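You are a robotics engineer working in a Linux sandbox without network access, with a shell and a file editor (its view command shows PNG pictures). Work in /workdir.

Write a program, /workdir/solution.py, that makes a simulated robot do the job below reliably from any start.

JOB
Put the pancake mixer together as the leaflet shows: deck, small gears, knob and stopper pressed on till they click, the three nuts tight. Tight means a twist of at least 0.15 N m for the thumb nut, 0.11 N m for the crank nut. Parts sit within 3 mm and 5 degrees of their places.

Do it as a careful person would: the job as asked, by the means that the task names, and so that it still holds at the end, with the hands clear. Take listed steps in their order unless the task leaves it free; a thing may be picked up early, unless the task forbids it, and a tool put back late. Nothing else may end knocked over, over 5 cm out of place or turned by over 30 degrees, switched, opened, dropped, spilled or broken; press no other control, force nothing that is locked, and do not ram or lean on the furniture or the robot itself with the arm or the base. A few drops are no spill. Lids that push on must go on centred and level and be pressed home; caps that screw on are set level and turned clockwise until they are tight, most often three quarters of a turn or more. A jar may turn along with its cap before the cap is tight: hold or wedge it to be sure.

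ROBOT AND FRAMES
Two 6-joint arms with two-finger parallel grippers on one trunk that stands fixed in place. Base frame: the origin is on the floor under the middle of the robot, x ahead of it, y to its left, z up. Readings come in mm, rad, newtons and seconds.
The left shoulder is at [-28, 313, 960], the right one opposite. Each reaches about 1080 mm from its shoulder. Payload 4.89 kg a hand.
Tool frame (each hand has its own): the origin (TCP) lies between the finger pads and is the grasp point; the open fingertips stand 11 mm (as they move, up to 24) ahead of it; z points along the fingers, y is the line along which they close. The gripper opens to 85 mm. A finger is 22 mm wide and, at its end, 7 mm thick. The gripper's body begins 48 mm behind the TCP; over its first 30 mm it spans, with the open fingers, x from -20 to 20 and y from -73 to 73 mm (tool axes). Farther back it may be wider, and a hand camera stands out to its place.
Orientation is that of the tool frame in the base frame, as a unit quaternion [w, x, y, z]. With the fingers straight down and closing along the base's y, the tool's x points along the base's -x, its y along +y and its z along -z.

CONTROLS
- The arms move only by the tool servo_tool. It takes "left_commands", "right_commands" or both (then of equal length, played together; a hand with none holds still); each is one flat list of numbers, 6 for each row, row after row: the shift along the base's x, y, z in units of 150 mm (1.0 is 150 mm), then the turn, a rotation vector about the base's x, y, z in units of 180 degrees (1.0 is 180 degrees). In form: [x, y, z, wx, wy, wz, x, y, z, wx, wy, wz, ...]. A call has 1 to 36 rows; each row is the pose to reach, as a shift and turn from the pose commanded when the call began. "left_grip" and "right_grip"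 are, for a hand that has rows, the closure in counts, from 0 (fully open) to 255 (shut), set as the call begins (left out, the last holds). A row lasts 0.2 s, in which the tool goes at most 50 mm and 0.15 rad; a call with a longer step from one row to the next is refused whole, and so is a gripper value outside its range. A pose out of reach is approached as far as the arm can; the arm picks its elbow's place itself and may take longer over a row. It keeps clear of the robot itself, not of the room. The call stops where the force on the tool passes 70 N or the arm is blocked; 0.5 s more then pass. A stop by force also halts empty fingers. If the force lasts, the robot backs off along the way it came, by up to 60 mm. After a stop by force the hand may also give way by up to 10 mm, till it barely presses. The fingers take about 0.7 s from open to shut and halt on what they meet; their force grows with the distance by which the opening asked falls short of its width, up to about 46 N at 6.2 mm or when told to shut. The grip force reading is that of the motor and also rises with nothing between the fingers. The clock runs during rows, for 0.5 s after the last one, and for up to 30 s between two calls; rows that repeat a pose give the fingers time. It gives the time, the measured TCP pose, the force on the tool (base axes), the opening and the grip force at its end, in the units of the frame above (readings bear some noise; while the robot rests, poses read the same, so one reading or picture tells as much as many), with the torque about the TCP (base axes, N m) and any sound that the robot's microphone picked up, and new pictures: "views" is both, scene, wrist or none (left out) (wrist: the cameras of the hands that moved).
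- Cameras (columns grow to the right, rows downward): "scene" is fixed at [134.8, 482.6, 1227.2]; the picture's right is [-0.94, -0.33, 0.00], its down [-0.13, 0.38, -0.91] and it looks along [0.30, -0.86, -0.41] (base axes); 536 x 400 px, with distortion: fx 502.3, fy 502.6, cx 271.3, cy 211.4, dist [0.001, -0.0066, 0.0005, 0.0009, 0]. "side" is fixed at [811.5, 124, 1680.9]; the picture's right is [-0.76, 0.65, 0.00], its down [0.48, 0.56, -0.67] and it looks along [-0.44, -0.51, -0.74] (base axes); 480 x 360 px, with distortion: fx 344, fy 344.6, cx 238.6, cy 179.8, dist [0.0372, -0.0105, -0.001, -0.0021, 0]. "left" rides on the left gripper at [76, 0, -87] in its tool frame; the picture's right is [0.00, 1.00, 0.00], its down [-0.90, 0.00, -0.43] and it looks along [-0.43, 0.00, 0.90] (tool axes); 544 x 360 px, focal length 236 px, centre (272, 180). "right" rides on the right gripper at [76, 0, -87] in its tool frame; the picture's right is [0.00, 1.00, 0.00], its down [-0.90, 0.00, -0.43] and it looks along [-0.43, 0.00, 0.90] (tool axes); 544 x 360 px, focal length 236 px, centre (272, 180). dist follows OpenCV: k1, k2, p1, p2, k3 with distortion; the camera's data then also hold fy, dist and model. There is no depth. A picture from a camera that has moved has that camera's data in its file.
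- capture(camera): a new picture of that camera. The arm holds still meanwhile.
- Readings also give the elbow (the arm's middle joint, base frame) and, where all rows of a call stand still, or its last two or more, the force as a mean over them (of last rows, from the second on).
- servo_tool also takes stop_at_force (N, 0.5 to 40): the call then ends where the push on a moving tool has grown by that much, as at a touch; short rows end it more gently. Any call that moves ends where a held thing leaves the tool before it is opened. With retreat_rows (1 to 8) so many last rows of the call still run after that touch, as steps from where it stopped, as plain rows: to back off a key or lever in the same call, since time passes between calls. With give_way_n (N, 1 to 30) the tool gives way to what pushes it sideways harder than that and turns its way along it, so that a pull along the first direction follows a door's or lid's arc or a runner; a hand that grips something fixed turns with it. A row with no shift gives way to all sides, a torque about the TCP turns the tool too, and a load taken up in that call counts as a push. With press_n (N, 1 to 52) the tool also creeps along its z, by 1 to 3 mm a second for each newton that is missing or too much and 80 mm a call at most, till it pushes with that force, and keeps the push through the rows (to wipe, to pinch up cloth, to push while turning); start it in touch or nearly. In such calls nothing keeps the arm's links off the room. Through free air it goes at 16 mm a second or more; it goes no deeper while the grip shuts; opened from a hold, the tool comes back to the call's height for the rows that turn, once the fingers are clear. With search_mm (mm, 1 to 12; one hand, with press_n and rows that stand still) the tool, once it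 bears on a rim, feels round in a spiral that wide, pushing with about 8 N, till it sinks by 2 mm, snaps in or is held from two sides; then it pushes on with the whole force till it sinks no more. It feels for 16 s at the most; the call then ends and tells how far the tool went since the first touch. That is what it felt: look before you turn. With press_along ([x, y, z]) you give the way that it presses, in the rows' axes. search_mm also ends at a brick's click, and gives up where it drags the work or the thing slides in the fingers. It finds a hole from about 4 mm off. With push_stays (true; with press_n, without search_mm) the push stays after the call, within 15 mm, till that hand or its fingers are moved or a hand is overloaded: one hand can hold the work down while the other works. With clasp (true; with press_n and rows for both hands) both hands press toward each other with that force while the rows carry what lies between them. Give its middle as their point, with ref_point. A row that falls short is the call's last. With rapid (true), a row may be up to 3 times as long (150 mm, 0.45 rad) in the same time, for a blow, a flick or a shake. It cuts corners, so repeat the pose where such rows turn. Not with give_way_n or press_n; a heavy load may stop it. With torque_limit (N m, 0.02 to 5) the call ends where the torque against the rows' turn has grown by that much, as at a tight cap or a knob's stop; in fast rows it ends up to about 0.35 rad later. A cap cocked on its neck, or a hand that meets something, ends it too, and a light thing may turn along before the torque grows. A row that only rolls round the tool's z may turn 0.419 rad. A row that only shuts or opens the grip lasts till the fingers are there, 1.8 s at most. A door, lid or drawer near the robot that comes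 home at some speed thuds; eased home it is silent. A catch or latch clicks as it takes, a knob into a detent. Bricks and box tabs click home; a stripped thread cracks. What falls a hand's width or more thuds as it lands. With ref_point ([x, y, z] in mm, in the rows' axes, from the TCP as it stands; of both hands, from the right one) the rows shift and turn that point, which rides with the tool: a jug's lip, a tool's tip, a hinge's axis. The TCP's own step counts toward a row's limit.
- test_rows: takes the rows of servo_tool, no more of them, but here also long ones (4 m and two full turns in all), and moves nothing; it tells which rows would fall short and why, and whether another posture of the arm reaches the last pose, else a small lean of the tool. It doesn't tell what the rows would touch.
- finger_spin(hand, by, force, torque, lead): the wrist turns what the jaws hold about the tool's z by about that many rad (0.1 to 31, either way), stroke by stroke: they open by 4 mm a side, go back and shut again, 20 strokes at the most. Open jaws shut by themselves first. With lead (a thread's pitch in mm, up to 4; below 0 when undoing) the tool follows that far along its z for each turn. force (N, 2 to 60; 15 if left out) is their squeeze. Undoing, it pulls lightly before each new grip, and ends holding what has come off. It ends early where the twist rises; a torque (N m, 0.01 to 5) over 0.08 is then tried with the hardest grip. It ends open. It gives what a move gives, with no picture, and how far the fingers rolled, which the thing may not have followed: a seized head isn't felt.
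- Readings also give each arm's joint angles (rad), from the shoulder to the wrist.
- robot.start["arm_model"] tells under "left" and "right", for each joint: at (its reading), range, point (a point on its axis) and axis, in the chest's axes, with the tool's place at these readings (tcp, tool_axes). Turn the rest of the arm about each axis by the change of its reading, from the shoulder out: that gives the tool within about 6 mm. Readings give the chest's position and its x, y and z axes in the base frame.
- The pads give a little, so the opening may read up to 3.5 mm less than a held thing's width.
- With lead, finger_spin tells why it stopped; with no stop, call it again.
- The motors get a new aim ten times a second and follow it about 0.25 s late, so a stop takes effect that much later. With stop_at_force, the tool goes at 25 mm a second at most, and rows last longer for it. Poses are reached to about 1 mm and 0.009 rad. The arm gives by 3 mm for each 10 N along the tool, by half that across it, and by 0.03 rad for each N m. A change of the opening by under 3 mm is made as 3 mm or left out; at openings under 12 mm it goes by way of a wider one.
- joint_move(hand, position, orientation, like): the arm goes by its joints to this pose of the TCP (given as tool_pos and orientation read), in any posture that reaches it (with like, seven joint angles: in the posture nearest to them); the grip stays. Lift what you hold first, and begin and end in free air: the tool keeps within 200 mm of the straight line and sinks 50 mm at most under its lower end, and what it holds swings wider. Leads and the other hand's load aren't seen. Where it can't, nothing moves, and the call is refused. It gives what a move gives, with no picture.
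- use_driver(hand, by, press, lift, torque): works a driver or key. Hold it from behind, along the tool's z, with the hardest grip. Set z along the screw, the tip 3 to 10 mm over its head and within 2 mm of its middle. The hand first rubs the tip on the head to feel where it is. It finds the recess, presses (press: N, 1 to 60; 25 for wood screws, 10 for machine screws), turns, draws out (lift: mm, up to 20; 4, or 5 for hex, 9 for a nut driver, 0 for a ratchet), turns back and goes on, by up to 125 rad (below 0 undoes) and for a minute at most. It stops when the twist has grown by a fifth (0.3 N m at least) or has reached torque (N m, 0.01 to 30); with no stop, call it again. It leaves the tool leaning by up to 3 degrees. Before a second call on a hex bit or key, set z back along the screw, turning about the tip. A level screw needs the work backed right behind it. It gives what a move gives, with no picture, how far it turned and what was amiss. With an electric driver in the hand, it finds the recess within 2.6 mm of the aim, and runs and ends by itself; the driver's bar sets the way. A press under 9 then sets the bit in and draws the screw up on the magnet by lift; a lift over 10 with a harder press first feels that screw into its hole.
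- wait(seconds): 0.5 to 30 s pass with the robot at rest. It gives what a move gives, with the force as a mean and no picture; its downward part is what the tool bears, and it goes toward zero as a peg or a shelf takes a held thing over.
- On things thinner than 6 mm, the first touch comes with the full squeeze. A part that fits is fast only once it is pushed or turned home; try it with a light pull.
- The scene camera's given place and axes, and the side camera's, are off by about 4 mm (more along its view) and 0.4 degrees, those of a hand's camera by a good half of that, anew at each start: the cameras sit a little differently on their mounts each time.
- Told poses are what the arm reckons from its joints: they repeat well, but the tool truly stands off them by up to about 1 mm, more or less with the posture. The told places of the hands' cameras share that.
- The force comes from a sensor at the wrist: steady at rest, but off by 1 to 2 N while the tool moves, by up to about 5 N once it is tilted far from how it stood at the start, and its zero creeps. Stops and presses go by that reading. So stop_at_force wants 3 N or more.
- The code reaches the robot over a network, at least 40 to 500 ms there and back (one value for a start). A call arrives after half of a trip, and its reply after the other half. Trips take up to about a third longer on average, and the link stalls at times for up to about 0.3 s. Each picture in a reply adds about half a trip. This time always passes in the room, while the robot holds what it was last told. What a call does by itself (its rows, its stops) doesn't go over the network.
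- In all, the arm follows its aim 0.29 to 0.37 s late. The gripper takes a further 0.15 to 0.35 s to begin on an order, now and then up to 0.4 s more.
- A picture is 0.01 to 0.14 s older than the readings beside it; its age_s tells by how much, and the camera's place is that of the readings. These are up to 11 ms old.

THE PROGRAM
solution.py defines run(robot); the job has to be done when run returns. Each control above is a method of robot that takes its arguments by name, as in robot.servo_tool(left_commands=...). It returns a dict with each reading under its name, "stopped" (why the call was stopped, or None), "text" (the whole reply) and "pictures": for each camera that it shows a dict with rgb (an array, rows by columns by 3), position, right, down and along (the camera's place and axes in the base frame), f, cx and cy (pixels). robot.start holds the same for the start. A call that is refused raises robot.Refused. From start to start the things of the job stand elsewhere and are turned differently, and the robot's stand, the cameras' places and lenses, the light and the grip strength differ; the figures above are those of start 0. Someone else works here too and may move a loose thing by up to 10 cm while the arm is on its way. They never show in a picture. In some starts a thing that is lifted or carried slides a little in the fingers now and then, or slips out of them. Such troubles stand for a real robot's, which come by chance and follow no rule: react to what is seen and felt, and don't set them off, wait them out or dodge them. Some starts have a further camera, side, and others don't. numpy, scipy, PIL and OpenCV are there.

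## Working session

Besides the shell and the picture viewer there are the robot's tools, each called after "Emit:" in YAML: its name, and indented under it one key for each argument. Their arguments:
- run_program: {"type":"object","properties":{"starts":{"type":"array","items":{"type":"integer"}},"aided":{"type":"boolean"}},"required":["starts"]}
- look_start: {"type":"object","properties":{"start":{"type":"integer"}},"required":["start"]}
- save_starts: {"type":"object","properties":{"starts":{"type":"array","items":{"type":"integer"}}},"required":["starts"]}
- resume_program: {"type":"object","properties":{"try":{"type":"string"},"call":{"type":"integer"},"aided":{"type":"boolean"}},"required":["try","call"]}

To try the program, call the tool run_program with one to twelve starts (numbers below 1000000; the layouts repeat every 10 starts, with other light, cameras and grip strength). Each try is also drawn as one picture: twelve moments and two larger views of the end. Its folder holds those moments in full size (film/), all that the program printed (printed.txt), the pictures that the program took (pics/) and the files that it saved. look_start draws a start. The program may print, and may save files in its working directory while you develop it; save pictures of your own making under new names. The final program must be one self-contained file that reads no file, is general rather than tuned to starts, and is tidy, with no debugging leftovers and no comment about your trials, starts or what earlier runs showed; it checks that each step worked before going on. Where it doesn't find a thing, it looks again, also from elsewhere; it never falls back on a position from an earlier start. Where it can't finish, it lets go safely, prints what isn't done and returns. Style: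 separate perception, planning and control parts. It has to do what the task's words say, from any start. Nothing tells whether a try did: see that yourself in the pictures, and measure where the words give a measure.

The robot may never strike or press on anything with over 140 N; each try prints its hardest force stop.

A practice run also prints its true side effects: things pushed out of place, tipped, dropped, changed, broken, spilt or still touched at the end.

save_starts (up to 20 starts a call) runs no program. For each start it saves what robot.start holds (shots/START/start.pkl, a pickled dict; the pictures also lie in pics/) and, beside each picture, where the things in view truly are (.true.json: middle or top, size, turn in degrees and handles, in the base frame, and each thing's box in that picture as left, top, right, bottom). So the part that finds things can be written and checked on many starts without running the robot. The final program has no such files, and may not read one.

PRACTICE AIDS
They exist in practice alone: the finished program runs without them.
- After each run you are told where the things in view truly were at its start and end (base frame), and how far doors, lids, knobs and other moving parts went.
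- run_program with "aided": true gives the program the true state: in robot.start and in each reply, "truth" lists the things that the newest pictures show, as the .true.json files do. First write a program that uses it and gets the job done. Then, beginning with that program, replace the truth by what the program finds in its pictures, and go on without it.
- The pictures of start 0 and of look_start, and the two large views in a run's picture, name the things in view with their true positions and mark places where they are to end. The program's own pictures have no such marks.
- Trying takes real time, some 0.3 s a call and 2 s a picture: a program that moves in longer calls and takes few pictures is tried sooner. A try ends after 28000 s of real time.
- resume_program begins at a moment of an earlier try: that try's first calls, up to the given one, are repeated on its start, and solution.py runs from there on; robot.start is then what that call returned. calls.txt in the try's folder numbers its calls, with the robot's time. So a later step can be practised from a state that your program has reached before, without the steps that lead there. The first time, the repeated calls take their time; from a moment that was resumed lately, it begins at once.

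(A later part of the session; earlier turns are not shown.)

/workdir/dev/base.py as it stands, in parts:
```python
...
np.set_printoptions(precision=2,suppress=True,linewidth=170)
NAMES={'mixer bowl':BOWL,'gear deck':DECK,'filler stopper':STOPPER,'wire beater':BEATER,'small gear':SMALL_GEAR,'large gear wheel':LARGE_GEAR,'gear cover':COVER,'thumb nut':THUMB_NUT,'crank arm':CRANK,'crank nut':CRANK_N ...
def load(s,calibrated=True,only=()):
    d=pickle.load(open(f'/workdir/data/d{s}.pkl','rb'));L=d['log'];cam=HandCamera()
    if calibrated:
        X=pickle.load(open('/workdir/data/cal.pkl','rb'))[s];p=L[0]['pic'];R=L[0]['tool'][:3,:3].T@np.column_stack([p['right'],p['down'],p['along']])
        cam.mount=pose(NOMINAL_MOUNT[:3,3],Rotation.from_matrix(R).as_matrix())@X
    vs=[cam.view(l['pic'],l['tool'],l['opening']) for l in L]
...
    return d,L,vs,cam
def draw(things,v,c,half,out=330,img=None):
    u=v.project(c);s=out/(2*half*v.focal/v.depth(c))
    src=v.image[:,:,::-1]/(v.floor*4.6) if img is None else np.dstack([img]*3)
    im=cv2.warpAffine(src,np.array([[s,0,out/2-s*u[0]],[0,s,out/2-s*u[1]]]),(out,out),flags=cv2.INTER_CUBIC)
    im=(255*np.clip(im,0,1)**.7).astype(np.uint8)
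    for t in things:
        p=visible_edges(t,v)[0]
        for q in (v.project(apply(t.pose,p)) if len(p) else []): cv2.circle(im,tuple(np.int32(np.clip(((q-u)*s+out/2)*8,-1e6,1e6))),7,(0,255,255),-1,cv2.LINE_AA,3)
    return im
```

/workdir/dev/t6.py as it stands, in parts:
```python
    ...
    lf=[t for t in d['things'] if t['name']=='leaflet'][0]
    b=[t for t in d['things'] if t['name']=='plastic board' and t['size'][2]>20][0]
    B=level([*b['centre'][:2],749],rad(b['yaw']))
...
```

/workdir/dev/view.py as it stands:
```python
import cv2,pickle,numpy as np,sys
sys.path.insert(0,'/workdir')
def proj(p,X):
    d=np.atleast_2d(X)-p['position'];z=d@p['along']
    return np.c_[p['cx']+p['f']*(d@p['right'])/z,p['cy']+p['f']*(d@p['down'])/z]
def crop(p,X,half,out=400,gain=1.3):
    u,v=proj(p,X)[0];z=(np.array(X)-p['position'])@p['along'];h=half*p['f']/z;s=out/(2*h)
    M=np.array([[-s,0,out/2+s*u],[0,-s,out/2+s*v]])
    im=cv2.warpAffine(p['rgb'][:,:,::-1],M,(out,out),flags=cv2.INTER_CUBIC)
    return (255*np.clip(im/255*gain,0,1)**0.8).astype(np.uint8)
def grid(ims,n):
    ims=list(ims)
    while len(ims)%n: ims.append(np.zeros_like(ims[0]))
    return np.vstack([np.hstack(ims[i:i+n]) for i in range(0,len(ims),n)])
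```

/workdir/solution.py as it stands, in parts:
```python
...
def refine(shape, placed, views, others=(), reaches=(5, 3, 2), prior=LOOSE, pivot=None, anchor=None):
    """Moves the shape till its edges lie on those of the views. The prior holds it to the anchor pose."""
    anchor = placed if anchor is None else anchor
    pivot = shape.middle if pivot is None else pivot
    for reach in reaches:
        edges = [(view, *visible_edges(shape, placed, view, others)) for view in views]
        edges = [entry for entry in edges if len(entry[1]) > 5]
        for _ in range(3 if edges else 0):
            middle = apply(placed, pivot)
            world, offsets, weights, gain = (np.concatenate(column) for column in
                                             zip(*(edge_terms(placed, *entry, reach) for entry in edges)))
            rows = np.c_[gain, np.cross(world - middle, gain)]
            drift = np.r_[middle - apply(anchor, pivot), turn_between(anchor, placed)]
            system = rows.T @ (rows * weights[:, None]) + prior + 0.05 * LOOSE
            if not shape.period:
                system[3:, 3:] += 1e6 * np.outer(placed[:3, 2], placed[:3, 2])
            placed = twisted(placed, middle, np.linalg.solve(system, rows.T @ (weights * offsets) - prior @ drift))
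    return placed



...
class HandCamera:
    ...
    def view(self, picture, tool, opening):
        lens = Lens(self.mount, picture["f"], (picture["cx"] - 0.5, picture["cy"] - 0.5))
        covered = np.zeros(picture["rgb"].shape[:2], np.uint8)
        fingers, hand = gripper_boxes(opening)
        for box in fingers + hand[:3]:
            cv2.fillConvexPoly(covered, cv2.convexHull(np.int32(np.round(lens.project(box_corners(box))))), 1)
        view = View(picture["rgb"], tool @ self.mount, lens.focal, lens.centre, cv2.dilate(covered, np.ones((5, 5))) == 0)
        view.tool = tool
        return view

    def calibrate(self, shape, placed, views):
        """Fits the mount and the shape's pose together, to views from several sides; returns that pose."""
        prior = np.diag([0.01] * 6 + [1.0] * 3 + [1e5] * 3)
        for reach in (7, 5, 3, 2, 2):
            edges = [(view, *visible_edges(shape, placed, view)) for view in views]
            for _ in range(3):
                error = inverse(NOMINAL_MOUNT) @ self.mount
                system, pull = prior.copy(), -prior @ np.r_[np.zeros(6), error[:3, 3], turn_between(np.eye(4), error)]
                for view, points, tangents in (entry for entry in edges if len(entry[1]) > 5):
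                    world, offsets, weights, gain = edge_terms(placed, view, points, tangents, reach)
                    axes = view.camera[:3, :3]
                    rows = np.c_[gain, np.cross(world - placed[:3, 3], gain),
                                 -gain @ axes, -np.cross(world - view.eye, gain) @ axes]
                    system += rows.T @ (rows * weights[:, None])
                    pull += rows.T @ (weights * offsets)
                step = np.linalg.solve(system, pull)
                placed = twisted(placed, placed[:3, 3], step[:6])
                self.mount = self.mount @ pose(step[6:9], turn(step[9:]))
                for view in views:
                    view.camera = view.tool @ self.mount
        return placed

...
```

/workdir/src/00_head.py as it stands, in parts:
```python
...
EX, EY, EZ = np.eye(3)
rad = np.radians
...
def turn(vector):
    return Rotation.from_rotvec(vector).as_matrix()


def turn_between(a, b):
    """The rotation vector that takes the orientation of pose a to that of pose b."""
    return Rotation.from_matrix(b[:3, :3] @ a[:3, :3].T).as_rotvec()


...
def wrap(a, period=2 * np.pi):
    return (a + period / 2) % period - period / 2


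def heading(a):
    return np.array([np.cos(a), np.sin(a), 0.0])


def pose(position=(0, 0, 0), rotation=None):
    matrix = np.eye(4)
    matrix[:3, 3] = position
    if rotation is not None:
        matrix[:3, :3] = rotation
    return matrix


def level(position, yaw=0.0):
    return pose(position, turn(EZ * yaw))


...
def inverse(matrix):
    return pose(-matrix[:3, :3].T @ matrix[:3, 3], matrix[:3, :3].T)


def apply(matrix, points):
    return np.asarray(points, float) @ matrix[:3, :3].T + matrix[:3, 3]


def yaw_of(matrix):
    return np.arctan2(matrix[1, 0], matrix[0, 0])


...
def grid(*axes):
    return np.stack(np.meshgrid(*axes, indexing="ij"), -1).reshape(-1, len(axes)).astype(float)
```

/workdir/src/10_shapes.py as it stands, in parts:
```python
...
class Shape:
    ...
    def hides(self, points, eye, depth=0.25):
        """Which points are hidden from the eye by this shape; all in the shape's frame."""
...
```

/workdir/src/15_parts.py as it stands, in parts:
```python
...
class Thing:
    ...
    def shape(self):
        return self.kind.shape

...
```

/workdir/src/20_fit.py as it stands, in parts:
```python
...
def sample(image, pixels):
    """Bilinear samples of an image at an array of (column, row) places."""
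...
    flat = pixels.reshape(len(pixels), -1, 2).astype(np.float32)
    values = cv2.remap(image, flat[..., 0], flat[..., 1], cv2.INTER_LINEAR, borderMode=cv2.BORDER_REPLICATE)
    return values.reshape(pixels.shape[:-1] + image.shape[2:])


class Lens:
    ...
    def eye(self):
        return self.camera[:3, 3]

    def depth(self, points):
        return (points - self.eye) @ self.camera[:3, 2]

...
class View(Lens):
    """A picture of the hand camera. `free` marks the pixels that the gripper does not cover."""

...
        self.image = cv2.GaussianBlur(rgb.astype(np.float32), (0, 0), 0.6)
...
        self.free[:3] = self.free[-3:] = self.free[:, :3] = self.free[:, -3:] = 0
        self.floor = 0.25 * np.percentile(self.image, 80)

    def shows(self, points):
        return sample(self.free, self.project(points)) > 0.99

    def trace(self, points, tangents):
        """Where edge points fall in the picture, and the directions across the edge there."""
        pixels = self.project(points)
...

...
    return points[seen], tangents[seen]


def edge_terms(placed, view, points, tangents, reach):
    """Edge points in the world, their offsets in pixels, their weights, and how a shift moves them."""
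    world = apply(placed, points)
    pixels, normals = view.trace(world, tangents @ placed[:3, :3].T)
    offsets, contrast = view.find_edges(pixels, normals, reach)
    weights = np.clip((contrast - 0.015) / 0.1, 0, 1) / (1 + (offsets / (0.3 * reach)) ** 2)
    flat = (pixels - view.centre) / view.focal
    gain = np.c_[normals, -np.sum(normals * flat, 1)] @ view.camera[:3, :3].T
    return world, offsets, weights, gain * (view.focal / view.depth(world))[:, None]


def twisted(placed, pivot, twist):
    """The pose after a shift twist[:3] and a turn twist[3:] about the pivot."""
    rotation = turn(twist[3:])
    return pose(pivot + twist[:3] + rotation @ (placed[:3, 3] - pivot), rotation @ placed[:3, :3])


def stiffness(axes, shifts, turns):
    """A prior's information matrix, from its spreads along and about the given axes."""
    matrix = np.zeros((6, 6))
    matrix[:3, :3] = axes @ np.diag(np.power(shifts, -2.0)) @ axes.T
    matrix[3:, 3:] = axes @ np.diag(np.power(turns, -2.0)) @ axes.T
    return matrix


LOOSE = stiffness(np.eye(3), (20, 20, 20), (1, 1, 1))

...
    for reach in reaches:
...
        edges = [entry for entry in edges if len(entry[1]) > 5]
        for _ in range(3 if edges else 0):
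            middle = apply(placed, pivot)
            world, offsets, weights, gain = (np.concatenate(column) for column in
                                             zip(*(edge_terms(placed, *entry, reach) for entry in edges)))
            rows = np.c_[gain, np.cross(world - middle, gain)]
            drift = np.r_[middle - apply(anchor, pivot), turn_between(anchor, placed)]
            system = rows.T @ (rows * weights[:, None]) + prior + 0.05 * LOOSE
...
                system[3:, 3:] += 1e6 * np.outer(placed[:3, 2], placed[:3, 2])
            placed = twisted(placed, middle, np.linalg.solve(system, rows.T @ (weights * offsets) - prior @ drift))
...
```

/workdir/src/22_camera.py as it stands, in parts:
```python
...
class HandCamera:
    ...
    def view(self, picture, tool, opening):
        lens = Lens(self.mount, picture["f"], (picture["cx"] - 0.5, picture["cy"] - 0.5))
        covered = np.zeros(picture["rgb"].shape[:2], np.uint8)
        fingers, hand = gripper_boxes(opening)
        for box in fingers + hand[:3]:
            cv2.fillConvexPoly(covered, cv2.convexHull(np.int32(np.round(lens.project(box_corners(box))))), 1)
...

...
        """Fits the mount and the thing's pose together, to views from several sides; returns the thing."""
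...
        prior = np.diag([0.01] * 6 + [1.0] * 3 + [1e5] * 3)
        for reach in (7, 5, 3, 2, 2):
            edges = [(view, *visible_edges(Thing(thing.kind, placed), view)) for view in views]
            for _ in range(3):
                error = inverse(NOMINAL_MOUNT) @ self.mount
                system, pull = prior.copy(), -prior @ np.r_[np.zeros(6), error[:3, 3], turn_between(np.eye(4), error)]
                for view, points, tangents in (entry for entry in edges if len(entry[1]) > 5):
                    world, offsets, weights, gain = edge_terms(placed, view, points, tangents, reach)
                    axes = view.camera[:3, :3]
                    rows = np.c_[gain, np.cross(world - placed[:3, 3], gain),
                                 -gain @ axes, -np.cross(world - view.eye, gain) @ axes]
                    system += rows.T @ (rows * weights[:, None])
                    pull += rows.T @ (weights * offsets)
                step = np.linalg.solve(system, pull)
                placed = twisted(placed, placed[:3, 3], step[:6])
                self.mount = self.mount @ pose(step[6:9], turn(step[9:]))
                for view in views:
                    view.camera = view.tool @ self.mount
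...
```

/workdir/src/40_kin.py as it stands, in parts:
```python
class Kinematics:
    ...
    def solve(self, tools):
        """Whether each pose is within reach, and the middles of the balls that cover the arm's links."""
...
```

```bash
cd /workdir
cat > src/24_colour.py <<'E'

# ======================================================================================
# Perception: colours and top views
# ======================================================================================


def ramp(value, low, high):
    return np.clip((value - low) / (high - low), 0, 1).astype(np.float32)


def white_of(views):
    """The colour that the white table has in this light."""
    shades = []
    for view in views:
        pixels = view.image[view.free > 0][::7]
        dimmest = pixels.min(1)
        low, high = np.percentile(dimmest, [80, 95])
        shades.append(np.median(pixels[(dimmest >= low) & (dimmest <= high)], axis=0))
    return np.median(shades, axis=0).astype(np.float32)


def paint(view, white):
    """Gives the view its layers: for each colour how much each pixel has of it, and where edges are."""
    rgb = view.image / white + 0.025
    red, blue = np.log(rgb[..., 0] / rgb[..., 1]), np.log(rgb[..., 2] / rgb[..., 1])
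    warmth, light = red - blue, rgb.mean(-1)
    neutral = ramp(np.abs(warmth), 0.36, 0.2) * ramp(np.abs(red + blue), 0.5, 0.3)
    warm = ramp(blue, -0.15, -0.3) * ramp(red, 0.05, 0.2) * ramp(red + blue, 0.45, 0.25)
    dx, dy = (cv2.Sobel(np.log(rgb + 0.15), cv2.CV_32F, *order, scale=0.125) for order in ((1, 0), (0, 1)))
    view.layers = {
        "blue": ramp(-warmth, 0.2, 0.4) * ramp(blue, 0.05, 0.15),
        "red": ramp(red, 0.3, 0.55) * ramp(red + blue, 0.25, 0.45),
        "green": ramp(red, -0.2, -0.4) * ramp(blue, -0.05, -0.25),
        "orange": warm * ramp(warmth, 0.5, 0.9),
        "tan": warm * ramp(warmth, 1.25, 1.0),
        "cream": ramp(warmth, 0.08, 0.16) * ramp(warmth, 0.55, 0.4) * ramp(light, 0.2, 0.35),
        "dark": neutral * ramp(light, 0.46, 0.32),
        "pale": neutral * ramp(light, 0.36, 0.5),
        "edges": ramp(np.sqrt((dx ** 2 + dy ** 2).mean(-1)), 0.008, 0.03)}
    return view


class Sheet:
    """A grid of square cells in a plane, on which the layers of several views can be compared."""

    def __init__(self, frame, xs, ys, step):
        self.frame, self.step = frame @ pose((xs[0], ys[0], 0)), step
        self.size = (int((xs[1] - xs[0]) / step) + 1, int((ys[1] - ys[0]) / step) + 1)

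    def points(self, cells, height=0.0):
        cells = np.asarray(cells, float)
        return apply(self.frame, np.concatenate([cells * self.step, np.full(cells.shape[:-1] + (1,), height)], -1))

    def everywhere(self, height=0.0):
        return self.points(np.stack(np.meshgrid(*map(np.arange, self.size)), -1), height)

    def peak(self, response, height=0.0):
        _, value, _, cell = cv2.minMaxLoc(response)
        return self.points(cell, height), value

    def warp(self, view, layer, height=0.0):
        plane = np.column_stack([self.frame[:3, :2] * self.step, self.points((0, 0), height) - view.eye])
        lens = np.array([[view.focal, 0, view.centre[0]], [0, view.focal, view.centre[1]], [0, 0, 1]])
        return cv2.warpPerspective(layer, lens @ view.camera[:3, :3].T @ plane, self.size,
                                   flags=cv2.INTER_LINEAR | cv2.WARP_INVERSE_MAP)

    def mean(self, views, layers, height=0.0, weights=None):
        """The mean of one layer from each view; cells that few views show count for less."""
        weights = [view.free for view in views] if weights is None else weights
        total = sum(self.warp(view, layer * weight, height) for view, layer, weight in zip(views, layers, weights))
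        return total / (0.3 + sum(self.warp(view, weight, height) for view, weight in zip(views, weights)))

    def disc_mean(self, image, radius):
        reach = int(radius / self.step)
        kernel = (np.hypot(*np.mgrid[-reach:reach + 1, -reach:reach + 1]) <= radius / self.step).astype(np.float32)
        return cv2.filter2D(image, -1, kernel / kernel.sum(), borderType=cv2.BORDER_CONSTANT)

    def circles(self, views, radius, height, slack):
        """How much of a circle's outline the views show around each cell."""
        reach = int((radius + 3 * slack) / self.step)
        y, x = np.mgrid[-reach:reach + 1, -reach:reach + 1] * self.step
        ring = np.exp(-0.5 * ((np.hypot(x, y) - radius) / slack) ** 2 + 2j * np.arctan2(y, x))
        total, seen = 0j, 1.0
        for view in views:
            shown = cv2.erode(self.warp(view, view.free, height), np.ones((5, 5)))
            flat = self.warp(view, cv2.GaussianBlur(np.log(view.image[..., 0] + view.floor), (0, 0), 0.8), height)
            slope = cv2.Sobel(flat, cv2.CV_32F, 1, 0) + 1j * cv2.Sobel(flat, cv2.CV_32F, 0, 1)
            total, seen = total + shown * slope ** 2 / (np.abs(slope) ** 2 + 0.02), seen + shown
        ring /= np.abs(ring).sum()
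        return sum(cv2.filter2D(np.float32(part(total / seen)), -1, np.float32(part(ring))) for part in (np.real, np.imag))


def top_view(step, around=(650, -300), reach=(650, 900)):
    xs, ys = ((middle - half, middle + half) for middle, half in zip(around, reach))
    return Sheet(level((0, 0, TABLE)), xs, ys, step)
E
cat > src/26_room.py <<'E'

# ======================================================================================
# Perception: what stands on the table
# ======================================================================================

UPRIGHT = stiffness(np.eye(3), (20, 20, 0.05), (1e-4, 1e-4, 1))
LEAFLET_HALF, LEAFLET_HEIGHT, LEAFLET_LEAN = 210.0, 265.0, rad(35.5)


def edge_quality(thing, views, others=()):
    """How well the thing's edges show in the views, from 0 to 1."""
    edges = [(view, *visible_edges(thing, view, others)) for view in views]
    weights = [edge_terms(thing.pose, *entry, 2)[2] for entry in edges if len(entry[1])]
    return np.concatenate(weights + [np.zeros(8)]).mean()


def find_boards(views):
    """The two blue boards."""
    sheet, boards = top_view(3), []
    blue = sheet.mean(views, [view.layers["blue"] for view in views], 9)
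    joined = cv2.morphologyEx(np.uint8(blue > 0.5), cv2.MORPH_OPEN, np.ones((3, 3)))
    _, labels, stats, _ = cv2.connectedComponentsWithStats(cv2.dilate(joined, np.ones((15, 15))))
    for label in 1 + np.argsort(-stats[1:, cv2.CC_STAT_AREA])[:4]:
        middle, size, turned = cv2.minAreaRect(cv2.findNonZero(np.uint8(labels == label) * joined))
        if 210 < min(size) * sheet.step and max(size) * sheet.step < 320:
            guesses = [Thing(BOARD, level(sheet.points(middle), rad(turned + extra))) for extra in (0, 90)]
            fits = [refine(guess, views, reaches=(9, 5, 3), prior=UPRIGHT) for guess in guesses]
            boards.append(max(fits, key=lambda board: edge_quality(board, views)))
    return boards[:2]


def find_bowl(views, boards):
    sheet = top_view(4, np.mean([board.place for board in boards], axis=0), (300, 300))
    cream = sheet.mean(views, [view.layers["cream"] for view in views], 70)
    place, response = sheet.peak(sheet.circles(views, 85, 105, 4) * (0.3 + sheet.disc_mean(cream, 75)))
    return refine(Thing(BOWL, level(place)), views, reaches=(6, 4, 2), prior=UPRIGHT)


def find_cups(views, boards):
    """The two cups that one of the boards carries."""
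    pairs = [[refine(Thing(CUP, board.pose @ level((0, 0, 0), yaw) @ level(place)), views, reaches=(3, 2), prior=UPRIGHT)
              for place in CUP_PLACES] for board in boards for yaw in (0, np.pi)]
    return max(pairs, key=lambda pair: sum(edge_quality(cup, views) for cup in pair))


def find_leaflet(views, row):
    """The middle of the leaflet's lower edge, with y to its back: only in its plane do the views' prints agree."""
    inks = [cv2.GaussianBlur(view.layers["edges"] + 2 * view.layers["red"], (0, 0), 1.5) for view in views]
    inks = [ink - cv2.GaussianBlur(ink, (0, 0), 8) for ink in inks]

    def agreement(back, yaw, half=260):
        foot = row @ level((0, back, 0), yaw)
        sheet = Sheet(foot @ pose(rotation=turn(EX * (np.pi / 2 - LEAFLET_LEAN))), (-half, half), (10, 290), 4)
        flats = [sheet.warp(view, ink * view.free) for view, ink in zip(views, inks)]
        return sum(flats) ** 2 - sum(flat ** 2 for flat in flats), foot

    back, yaw = max(grid(np.arange(80, 340, 8), rad(np.arange(-20, 21, 4))), key=lambda g: agreement(*g)[0].sum())
    columns, foot = agreement(back, yaw, 400)
    printed = np.sqrt(np.maximum(ndimage.uniform_filter1d(columns.mean(0), 5), 0))
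    cover = ndimage.uniform_filter1d(printed, int(LEAFLET_HALF / 2), mode="constant")
    return foot @ level((4 * cover.argmax() - 400, 0, 0))


def row_frame(boards, bowl, base):
    """The frame at the bowl whose x runs along the row of boards and whose y points away from the robot."""
    along = np.mean([wrap(yaw_of(board.pose) - yaw_of(boards[0].pose), np.pi / 2) for board in boards])
    line = boards[1].place - boards[0].place
    bearing = np.arctan2(line[1], line[0])
    yaw = bearing + wrap(yaw_of(boards[0].pose) + along - bearing, np.pi / 2)
    if heading(yaw + np.pi / 2) @ (bowl.place - base) < 0:
        yaw += np.pi
    return level(bowl.pose[:3, 3], yaw)
E
python3 - <<'E'
p='/workdir/src/20_fit.py';s=open(p).read()
a=s.index('def visible_edges');b=s.index('def edge_terms')
s=s[:a]+'''def visible_edges(thing, view, others=()):
    """The thing's edge points and tangents that show in the view, in the thing's frame."""
    points, tangents = thing.shape.edges(apply(inverse(thing.pose), view.eye))
    world = apply(thing.pose, points)
    seen = view.shows(world) & (view.depth(world) > 20)
    for other in others:
        seen[seen] = ~other.hides(world[seen], view.eye)
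    return points[seen], tangents[seen]


'''+s[b:]
a=s.index('def refine')
s=s[:a]+'''def refine(thing, views, others=(), reaches=(5, 3, 2), prior=LOOSE, pivot=None):
    """The thing, moved till its edges lie on those of the views. The prior holds it to where it was."""
    anchor = placed = thing.pose
    pivot = thing.shape.core if pivot is None else pivot
    for reach in reaches:
        edges = [(view, *visible_edges(Thing(thing.kind, placed), view, others)) for view in views]
        edges = [entry for entry in edges if len(entry[1]) > 5]
        for _ in range(3 if edges else 0):
            middle = apply(placed, pivot)
            world, offsets, weights, gain = (np.concatenate(column) for column in
                                             zip(*(edge_terms(placed, *entry, reach) for entry in edges)))
            rows = np.c_[gain, np.cross(world - middle, gain)]
            drift = np.r_[middle - apply(anchor, pivot), turn_between(anchor, placed)]
            system = rows.T @ (rows * weights[:, None]) + prior + 0.05 * LOOSE
            if not thing.shape.period:
                system[3:, 3:] += 1e6 * np.outer(placed[:3, 2], placed[:3, 2])
            placed = twisted(placed, middle, np.linalg.solve(system, rows.T @ (weights * offsets) - prior @ drift))
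    return Thing(thing.kind, placed)
'''
s=s.replace('''    flat = pixels.reshape(len(pixels), -1, 2).astype(np.float32)
''','''    if not pixels.size:
        return np.zeros(pixels.shape[:-1] + image.shape[2:], np.float32)
    flat = pixels.reshape(len(pixels), -1, 2).astype(np.float32)
''')
s=s.replace('''    """A picture of the hand camera. `free` marks the pixels that the gripper does not cover."""

    def __init__(self, rgb, camera, focal, centre, free=None):
        super().__init__(camera, focal, centre)
        self.image = cv2.GaussianBlur(rgb.astype(np.float32), (0, 0), 0.6)
        self.free = np.ones(rgb.shape[:2], np.float32) if free is None else free.astype(np.float32)
''','''    """A picture of the hand camera. `free` marks the pixels that the gripper does not cover."""

    def __init__(self, rgb, tool, mount, focal, centre, free):
        super().__init__(tool @ mount, focal, centre)
        self.tool, self.layers = tool, {}
        self.image = cv2.GaussianBlur(rgb.astype(np.float32), (0, 0), 0.6)
        self.free = free.astype(np.float32)
''')
open(p,'w').write(s)
p='/workdir/src/22_camera.py';s=open(p).read()
s=s.replace('''        view = View(picture["rgb"], tool @ self.mount, lens.focal, lens.centre, cv2.dilate(covered, np.ones((5, 5))) == 0)
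        view.tool = tool
        return view
''','''        return View(picture["rgb"], tool, self.mount, lens.focal, lens.centre, cv2.dilate(covered, np.ones((7, 7))) == 0)
''')
s=s.replace("def calibrate(self, shape, placed, views):","def calibrate(self, thing, views):").replace('''and the shape's pose together, to views from several sides; returns that pose."""
''','''and the thing's pose together, to views from several sides; returns the thing."""
        placed = thing.pose
''').replace("visible_edges(shape, placed, view)","visible_edges(Thing(thing.kind, placed), view)").replace("        return placed","        return Thing(thing.kind, placed)")
open(p,'w').write(s)
p='/workdir/dev/base.py';s=open(p).read()
s=s.replace("visible_edges(t.shape,t.pose,v)","visible_edges(t,v)").replace("    return d,L,vs,cam","    w=white_of(vs[:4]);vs=[paint(v,w) if not only or l['name'] in only else None for v,l in zip(vs,L)]\n    return d,L,vs,cam").replace("calibrated=True)","calibrated=True,only=())")
open(p,'w').write(s)
E
cat > dev/t7.py <<'E'
from base import *
for s in range(10):
    d,L,vs,cam=load(s,False,('survey','board'));sv=vs[:4];bv=[v for v in vs if v];t0=time.time()
    boards=find_boards(sv);t1=time.time()
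    def err(t,name):
        c=[u for u in d['things'] if u['name']==name];u=min(c,key=lambda u:np.linalg.norm(t.place[:2]-u['centre'][:2]))
        return np.r_[t.place[:2]-u['centre'][:2],wrap(np.degrees(yaw_of(t.pose))-u['yaw'],180)].round(1)
    print(s,[err(b,'plastic board') for b in boards],end=' ')
    if len(boards)<2: print();continue
    bowl=find_bowl(sv,boards);t2=time.time();row=row_frame(boards,bowl,np.array([60,-420,960]));lf=find_leaflet(sv,row);t3=time.time()
    u=[u for u in d['things'] if u['name']=='leaflet'][0];F=level([*u['centre'][:2],740],rad(u['yaw']))@level([0,-94,0]);E=inverse(F)@lf
    cups=find_cups(bv,boards)
    print('bowl',err(bowl,'mixer bowl')[:2],'leaf',E[:2,3].round(),np.degrees(yaw_of(E)).round(),'cups',[apply(inverse(row),c.place)[:2].round() for c in cups],[round(edge_quality(c,bv),2) for c in cups],np.diff([t0,t1,t2,t3,time.time()]).round(1))
E
cd dev; python3 t7.py
```

```text
0 [array([-1. , -1.4, -0.1]), array([ 2.7, -2.2,  0.1])] bowl [-0.2 -2.7] leaf [ 5. -7.] 3.0 cups [array([209., 107.]), array([283., 109.])] [np.float64(0.48), np.float64(0.5)] [0.2 0.1 0.2 0.3]
1 [array([-1.7,  3.6, -0.1]), array([4. , 1.8, 0. ])] bowl [2.3 2.1] leaf [-11. -16.] -2.0 cups [array([176.,  78.]), array([252.,  85.])] [np.float64(0.48), np.float64(0.48)] [0.2 0.1 0.2 0.2]
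2 [array([ 1. , -0.2,  0.1]), array([-0.3, -1.3, -0.1])] bowl [-0.2 -1.1] leaf [  4. -23.] 1.0 cups [array([189.,  41.]), array([264.,  48.])] [np.float64(0.51), np.float64(0.54)] [0.2 0.1 0.2 0.2]
3 [array([2.2, 1.8, 0.4]), array([-0.1,  2. ,  0.2])] bowl [1.6 2. ] leaf [-0. -9.] 3.0 cups [array([179.,  11.]), array([254.,  15.])] [np.float64(0.42), np.float64(0.59)] [0.1 0.1 0.2 0.2]
4 [array([-0.6,  1.1,  0.2]), array([ 0.9,  1.6, -0.1])] bowl [0.2 0.9] leaf [ 14. -11.] 2.0 cups [array([175., 110.]), array([250., 115.])] [np.float64(0.44), np.float64(0.51)] [0.2 0.1 0.2 0.3]
5 [array([-0.1,  1.1,  0.3]), array([  -4.2, -595.1,    5.2])] bowl [ 0.2 -0.9] leaf [121.  -5.] -0.0 cups [array([200., 101.]), array([277., 101.])] [np.float64(0.4), np.float64(0.44)] [0.2 0.1 0.2 0.2]
6 [array([1.8, 2. , 0. ]), array([-0.9,  1.3,  0.4])] bowl [1.2 0.9] leaf [  0. -12.] 1.0 cups [array([166., 125.]), array([241., 124.])] [np.float64(0.59), np.float64(0.59)] [0.1 0.1 0.2 0.2]
7 [array([-1.3,  1. , -0.2]), array([-2. , -0.1,  0.1])] bowl [-2.  -0.4] leaf [ -3. -22.] -1.0 cups [array([198., 126.]), array([272., 130.])] [np.float64(0.65), np.float64(0.69)] [0.2 0.1 0.2 0.2]
8 [array([-3.6, -1.4,  0.2]), array([-0.6, -2.9,  0. ])] bowl [-2.4 -1.4] leaf [ 15. -22.] 3.0 cups [array([197., 132.]), array([272., 130.])] [np.float64(0.44), np.float64(0.62)] [0.1 0.1 0.2 0.2]
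9 [array([-0.9, -2.7,  0.2])] 
```

```bash
cd /workdir/dev; cat > t8.py <<'E'
from base import *
ims=[]
for s in range(10):
    d,L,vs,cam=load(s,True,('survey','board'));views=[v for v in vs if v]
    u=[u for u in d['things'] if u['name']=='leaflet'][0];F=level([*u['centre'][:2],740],rad(u['yaw']))
    inks=[cv2.GaussianBlur(view.layers["edges"] + 2 * view.layers["red"], (0, 0), 1.0) for view in views];inks=[ink - cv2.GaussianBlur(ink, (0, 0), 8) for ink in inks]
    def ag(back,lean):
        sheet=Sheet(F@level([0,back,0])@pose(rotation=turn(EX*(np.pi/2-rad(lean)))),(-260,260),(10,340),3)
        fl=[sheet.warp(v,i*v.free) for v,i in zip(views,inks)];return (sum(fl)**2-sum(f**2 for f in fl)),sheet
    g=max(grid(np.arange(-125,-80,2),np.arange(24,50,1)),key=lambda g:ag(*g)[0].sum());print(s,g)
    A,sh=ag(*g);ims.append(np.clip(np.dstack([sh.mean(views,[v.image[...,c]/v.floor/4.5 for v in views]) for c in(2,1,0)])[::-1]*255,0,255).astype(np.uint8))
cv2.imwrite('/workdir/tmp/a.png',cv2.resize(V.grid(ims,4),None,fx=2,fy=2))
E
python3 t8.py
```

```text
0 [-95.  29.]
1 [-103.   31.]
2 [-103.   30.]
3 [-95.  29.]
4 [-97.  28.]
5 [-91.  28.]
6 [-97.  30.]
7 [-97.  29.]
8 [-97.  28.]
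9 [-95.  27.]
```

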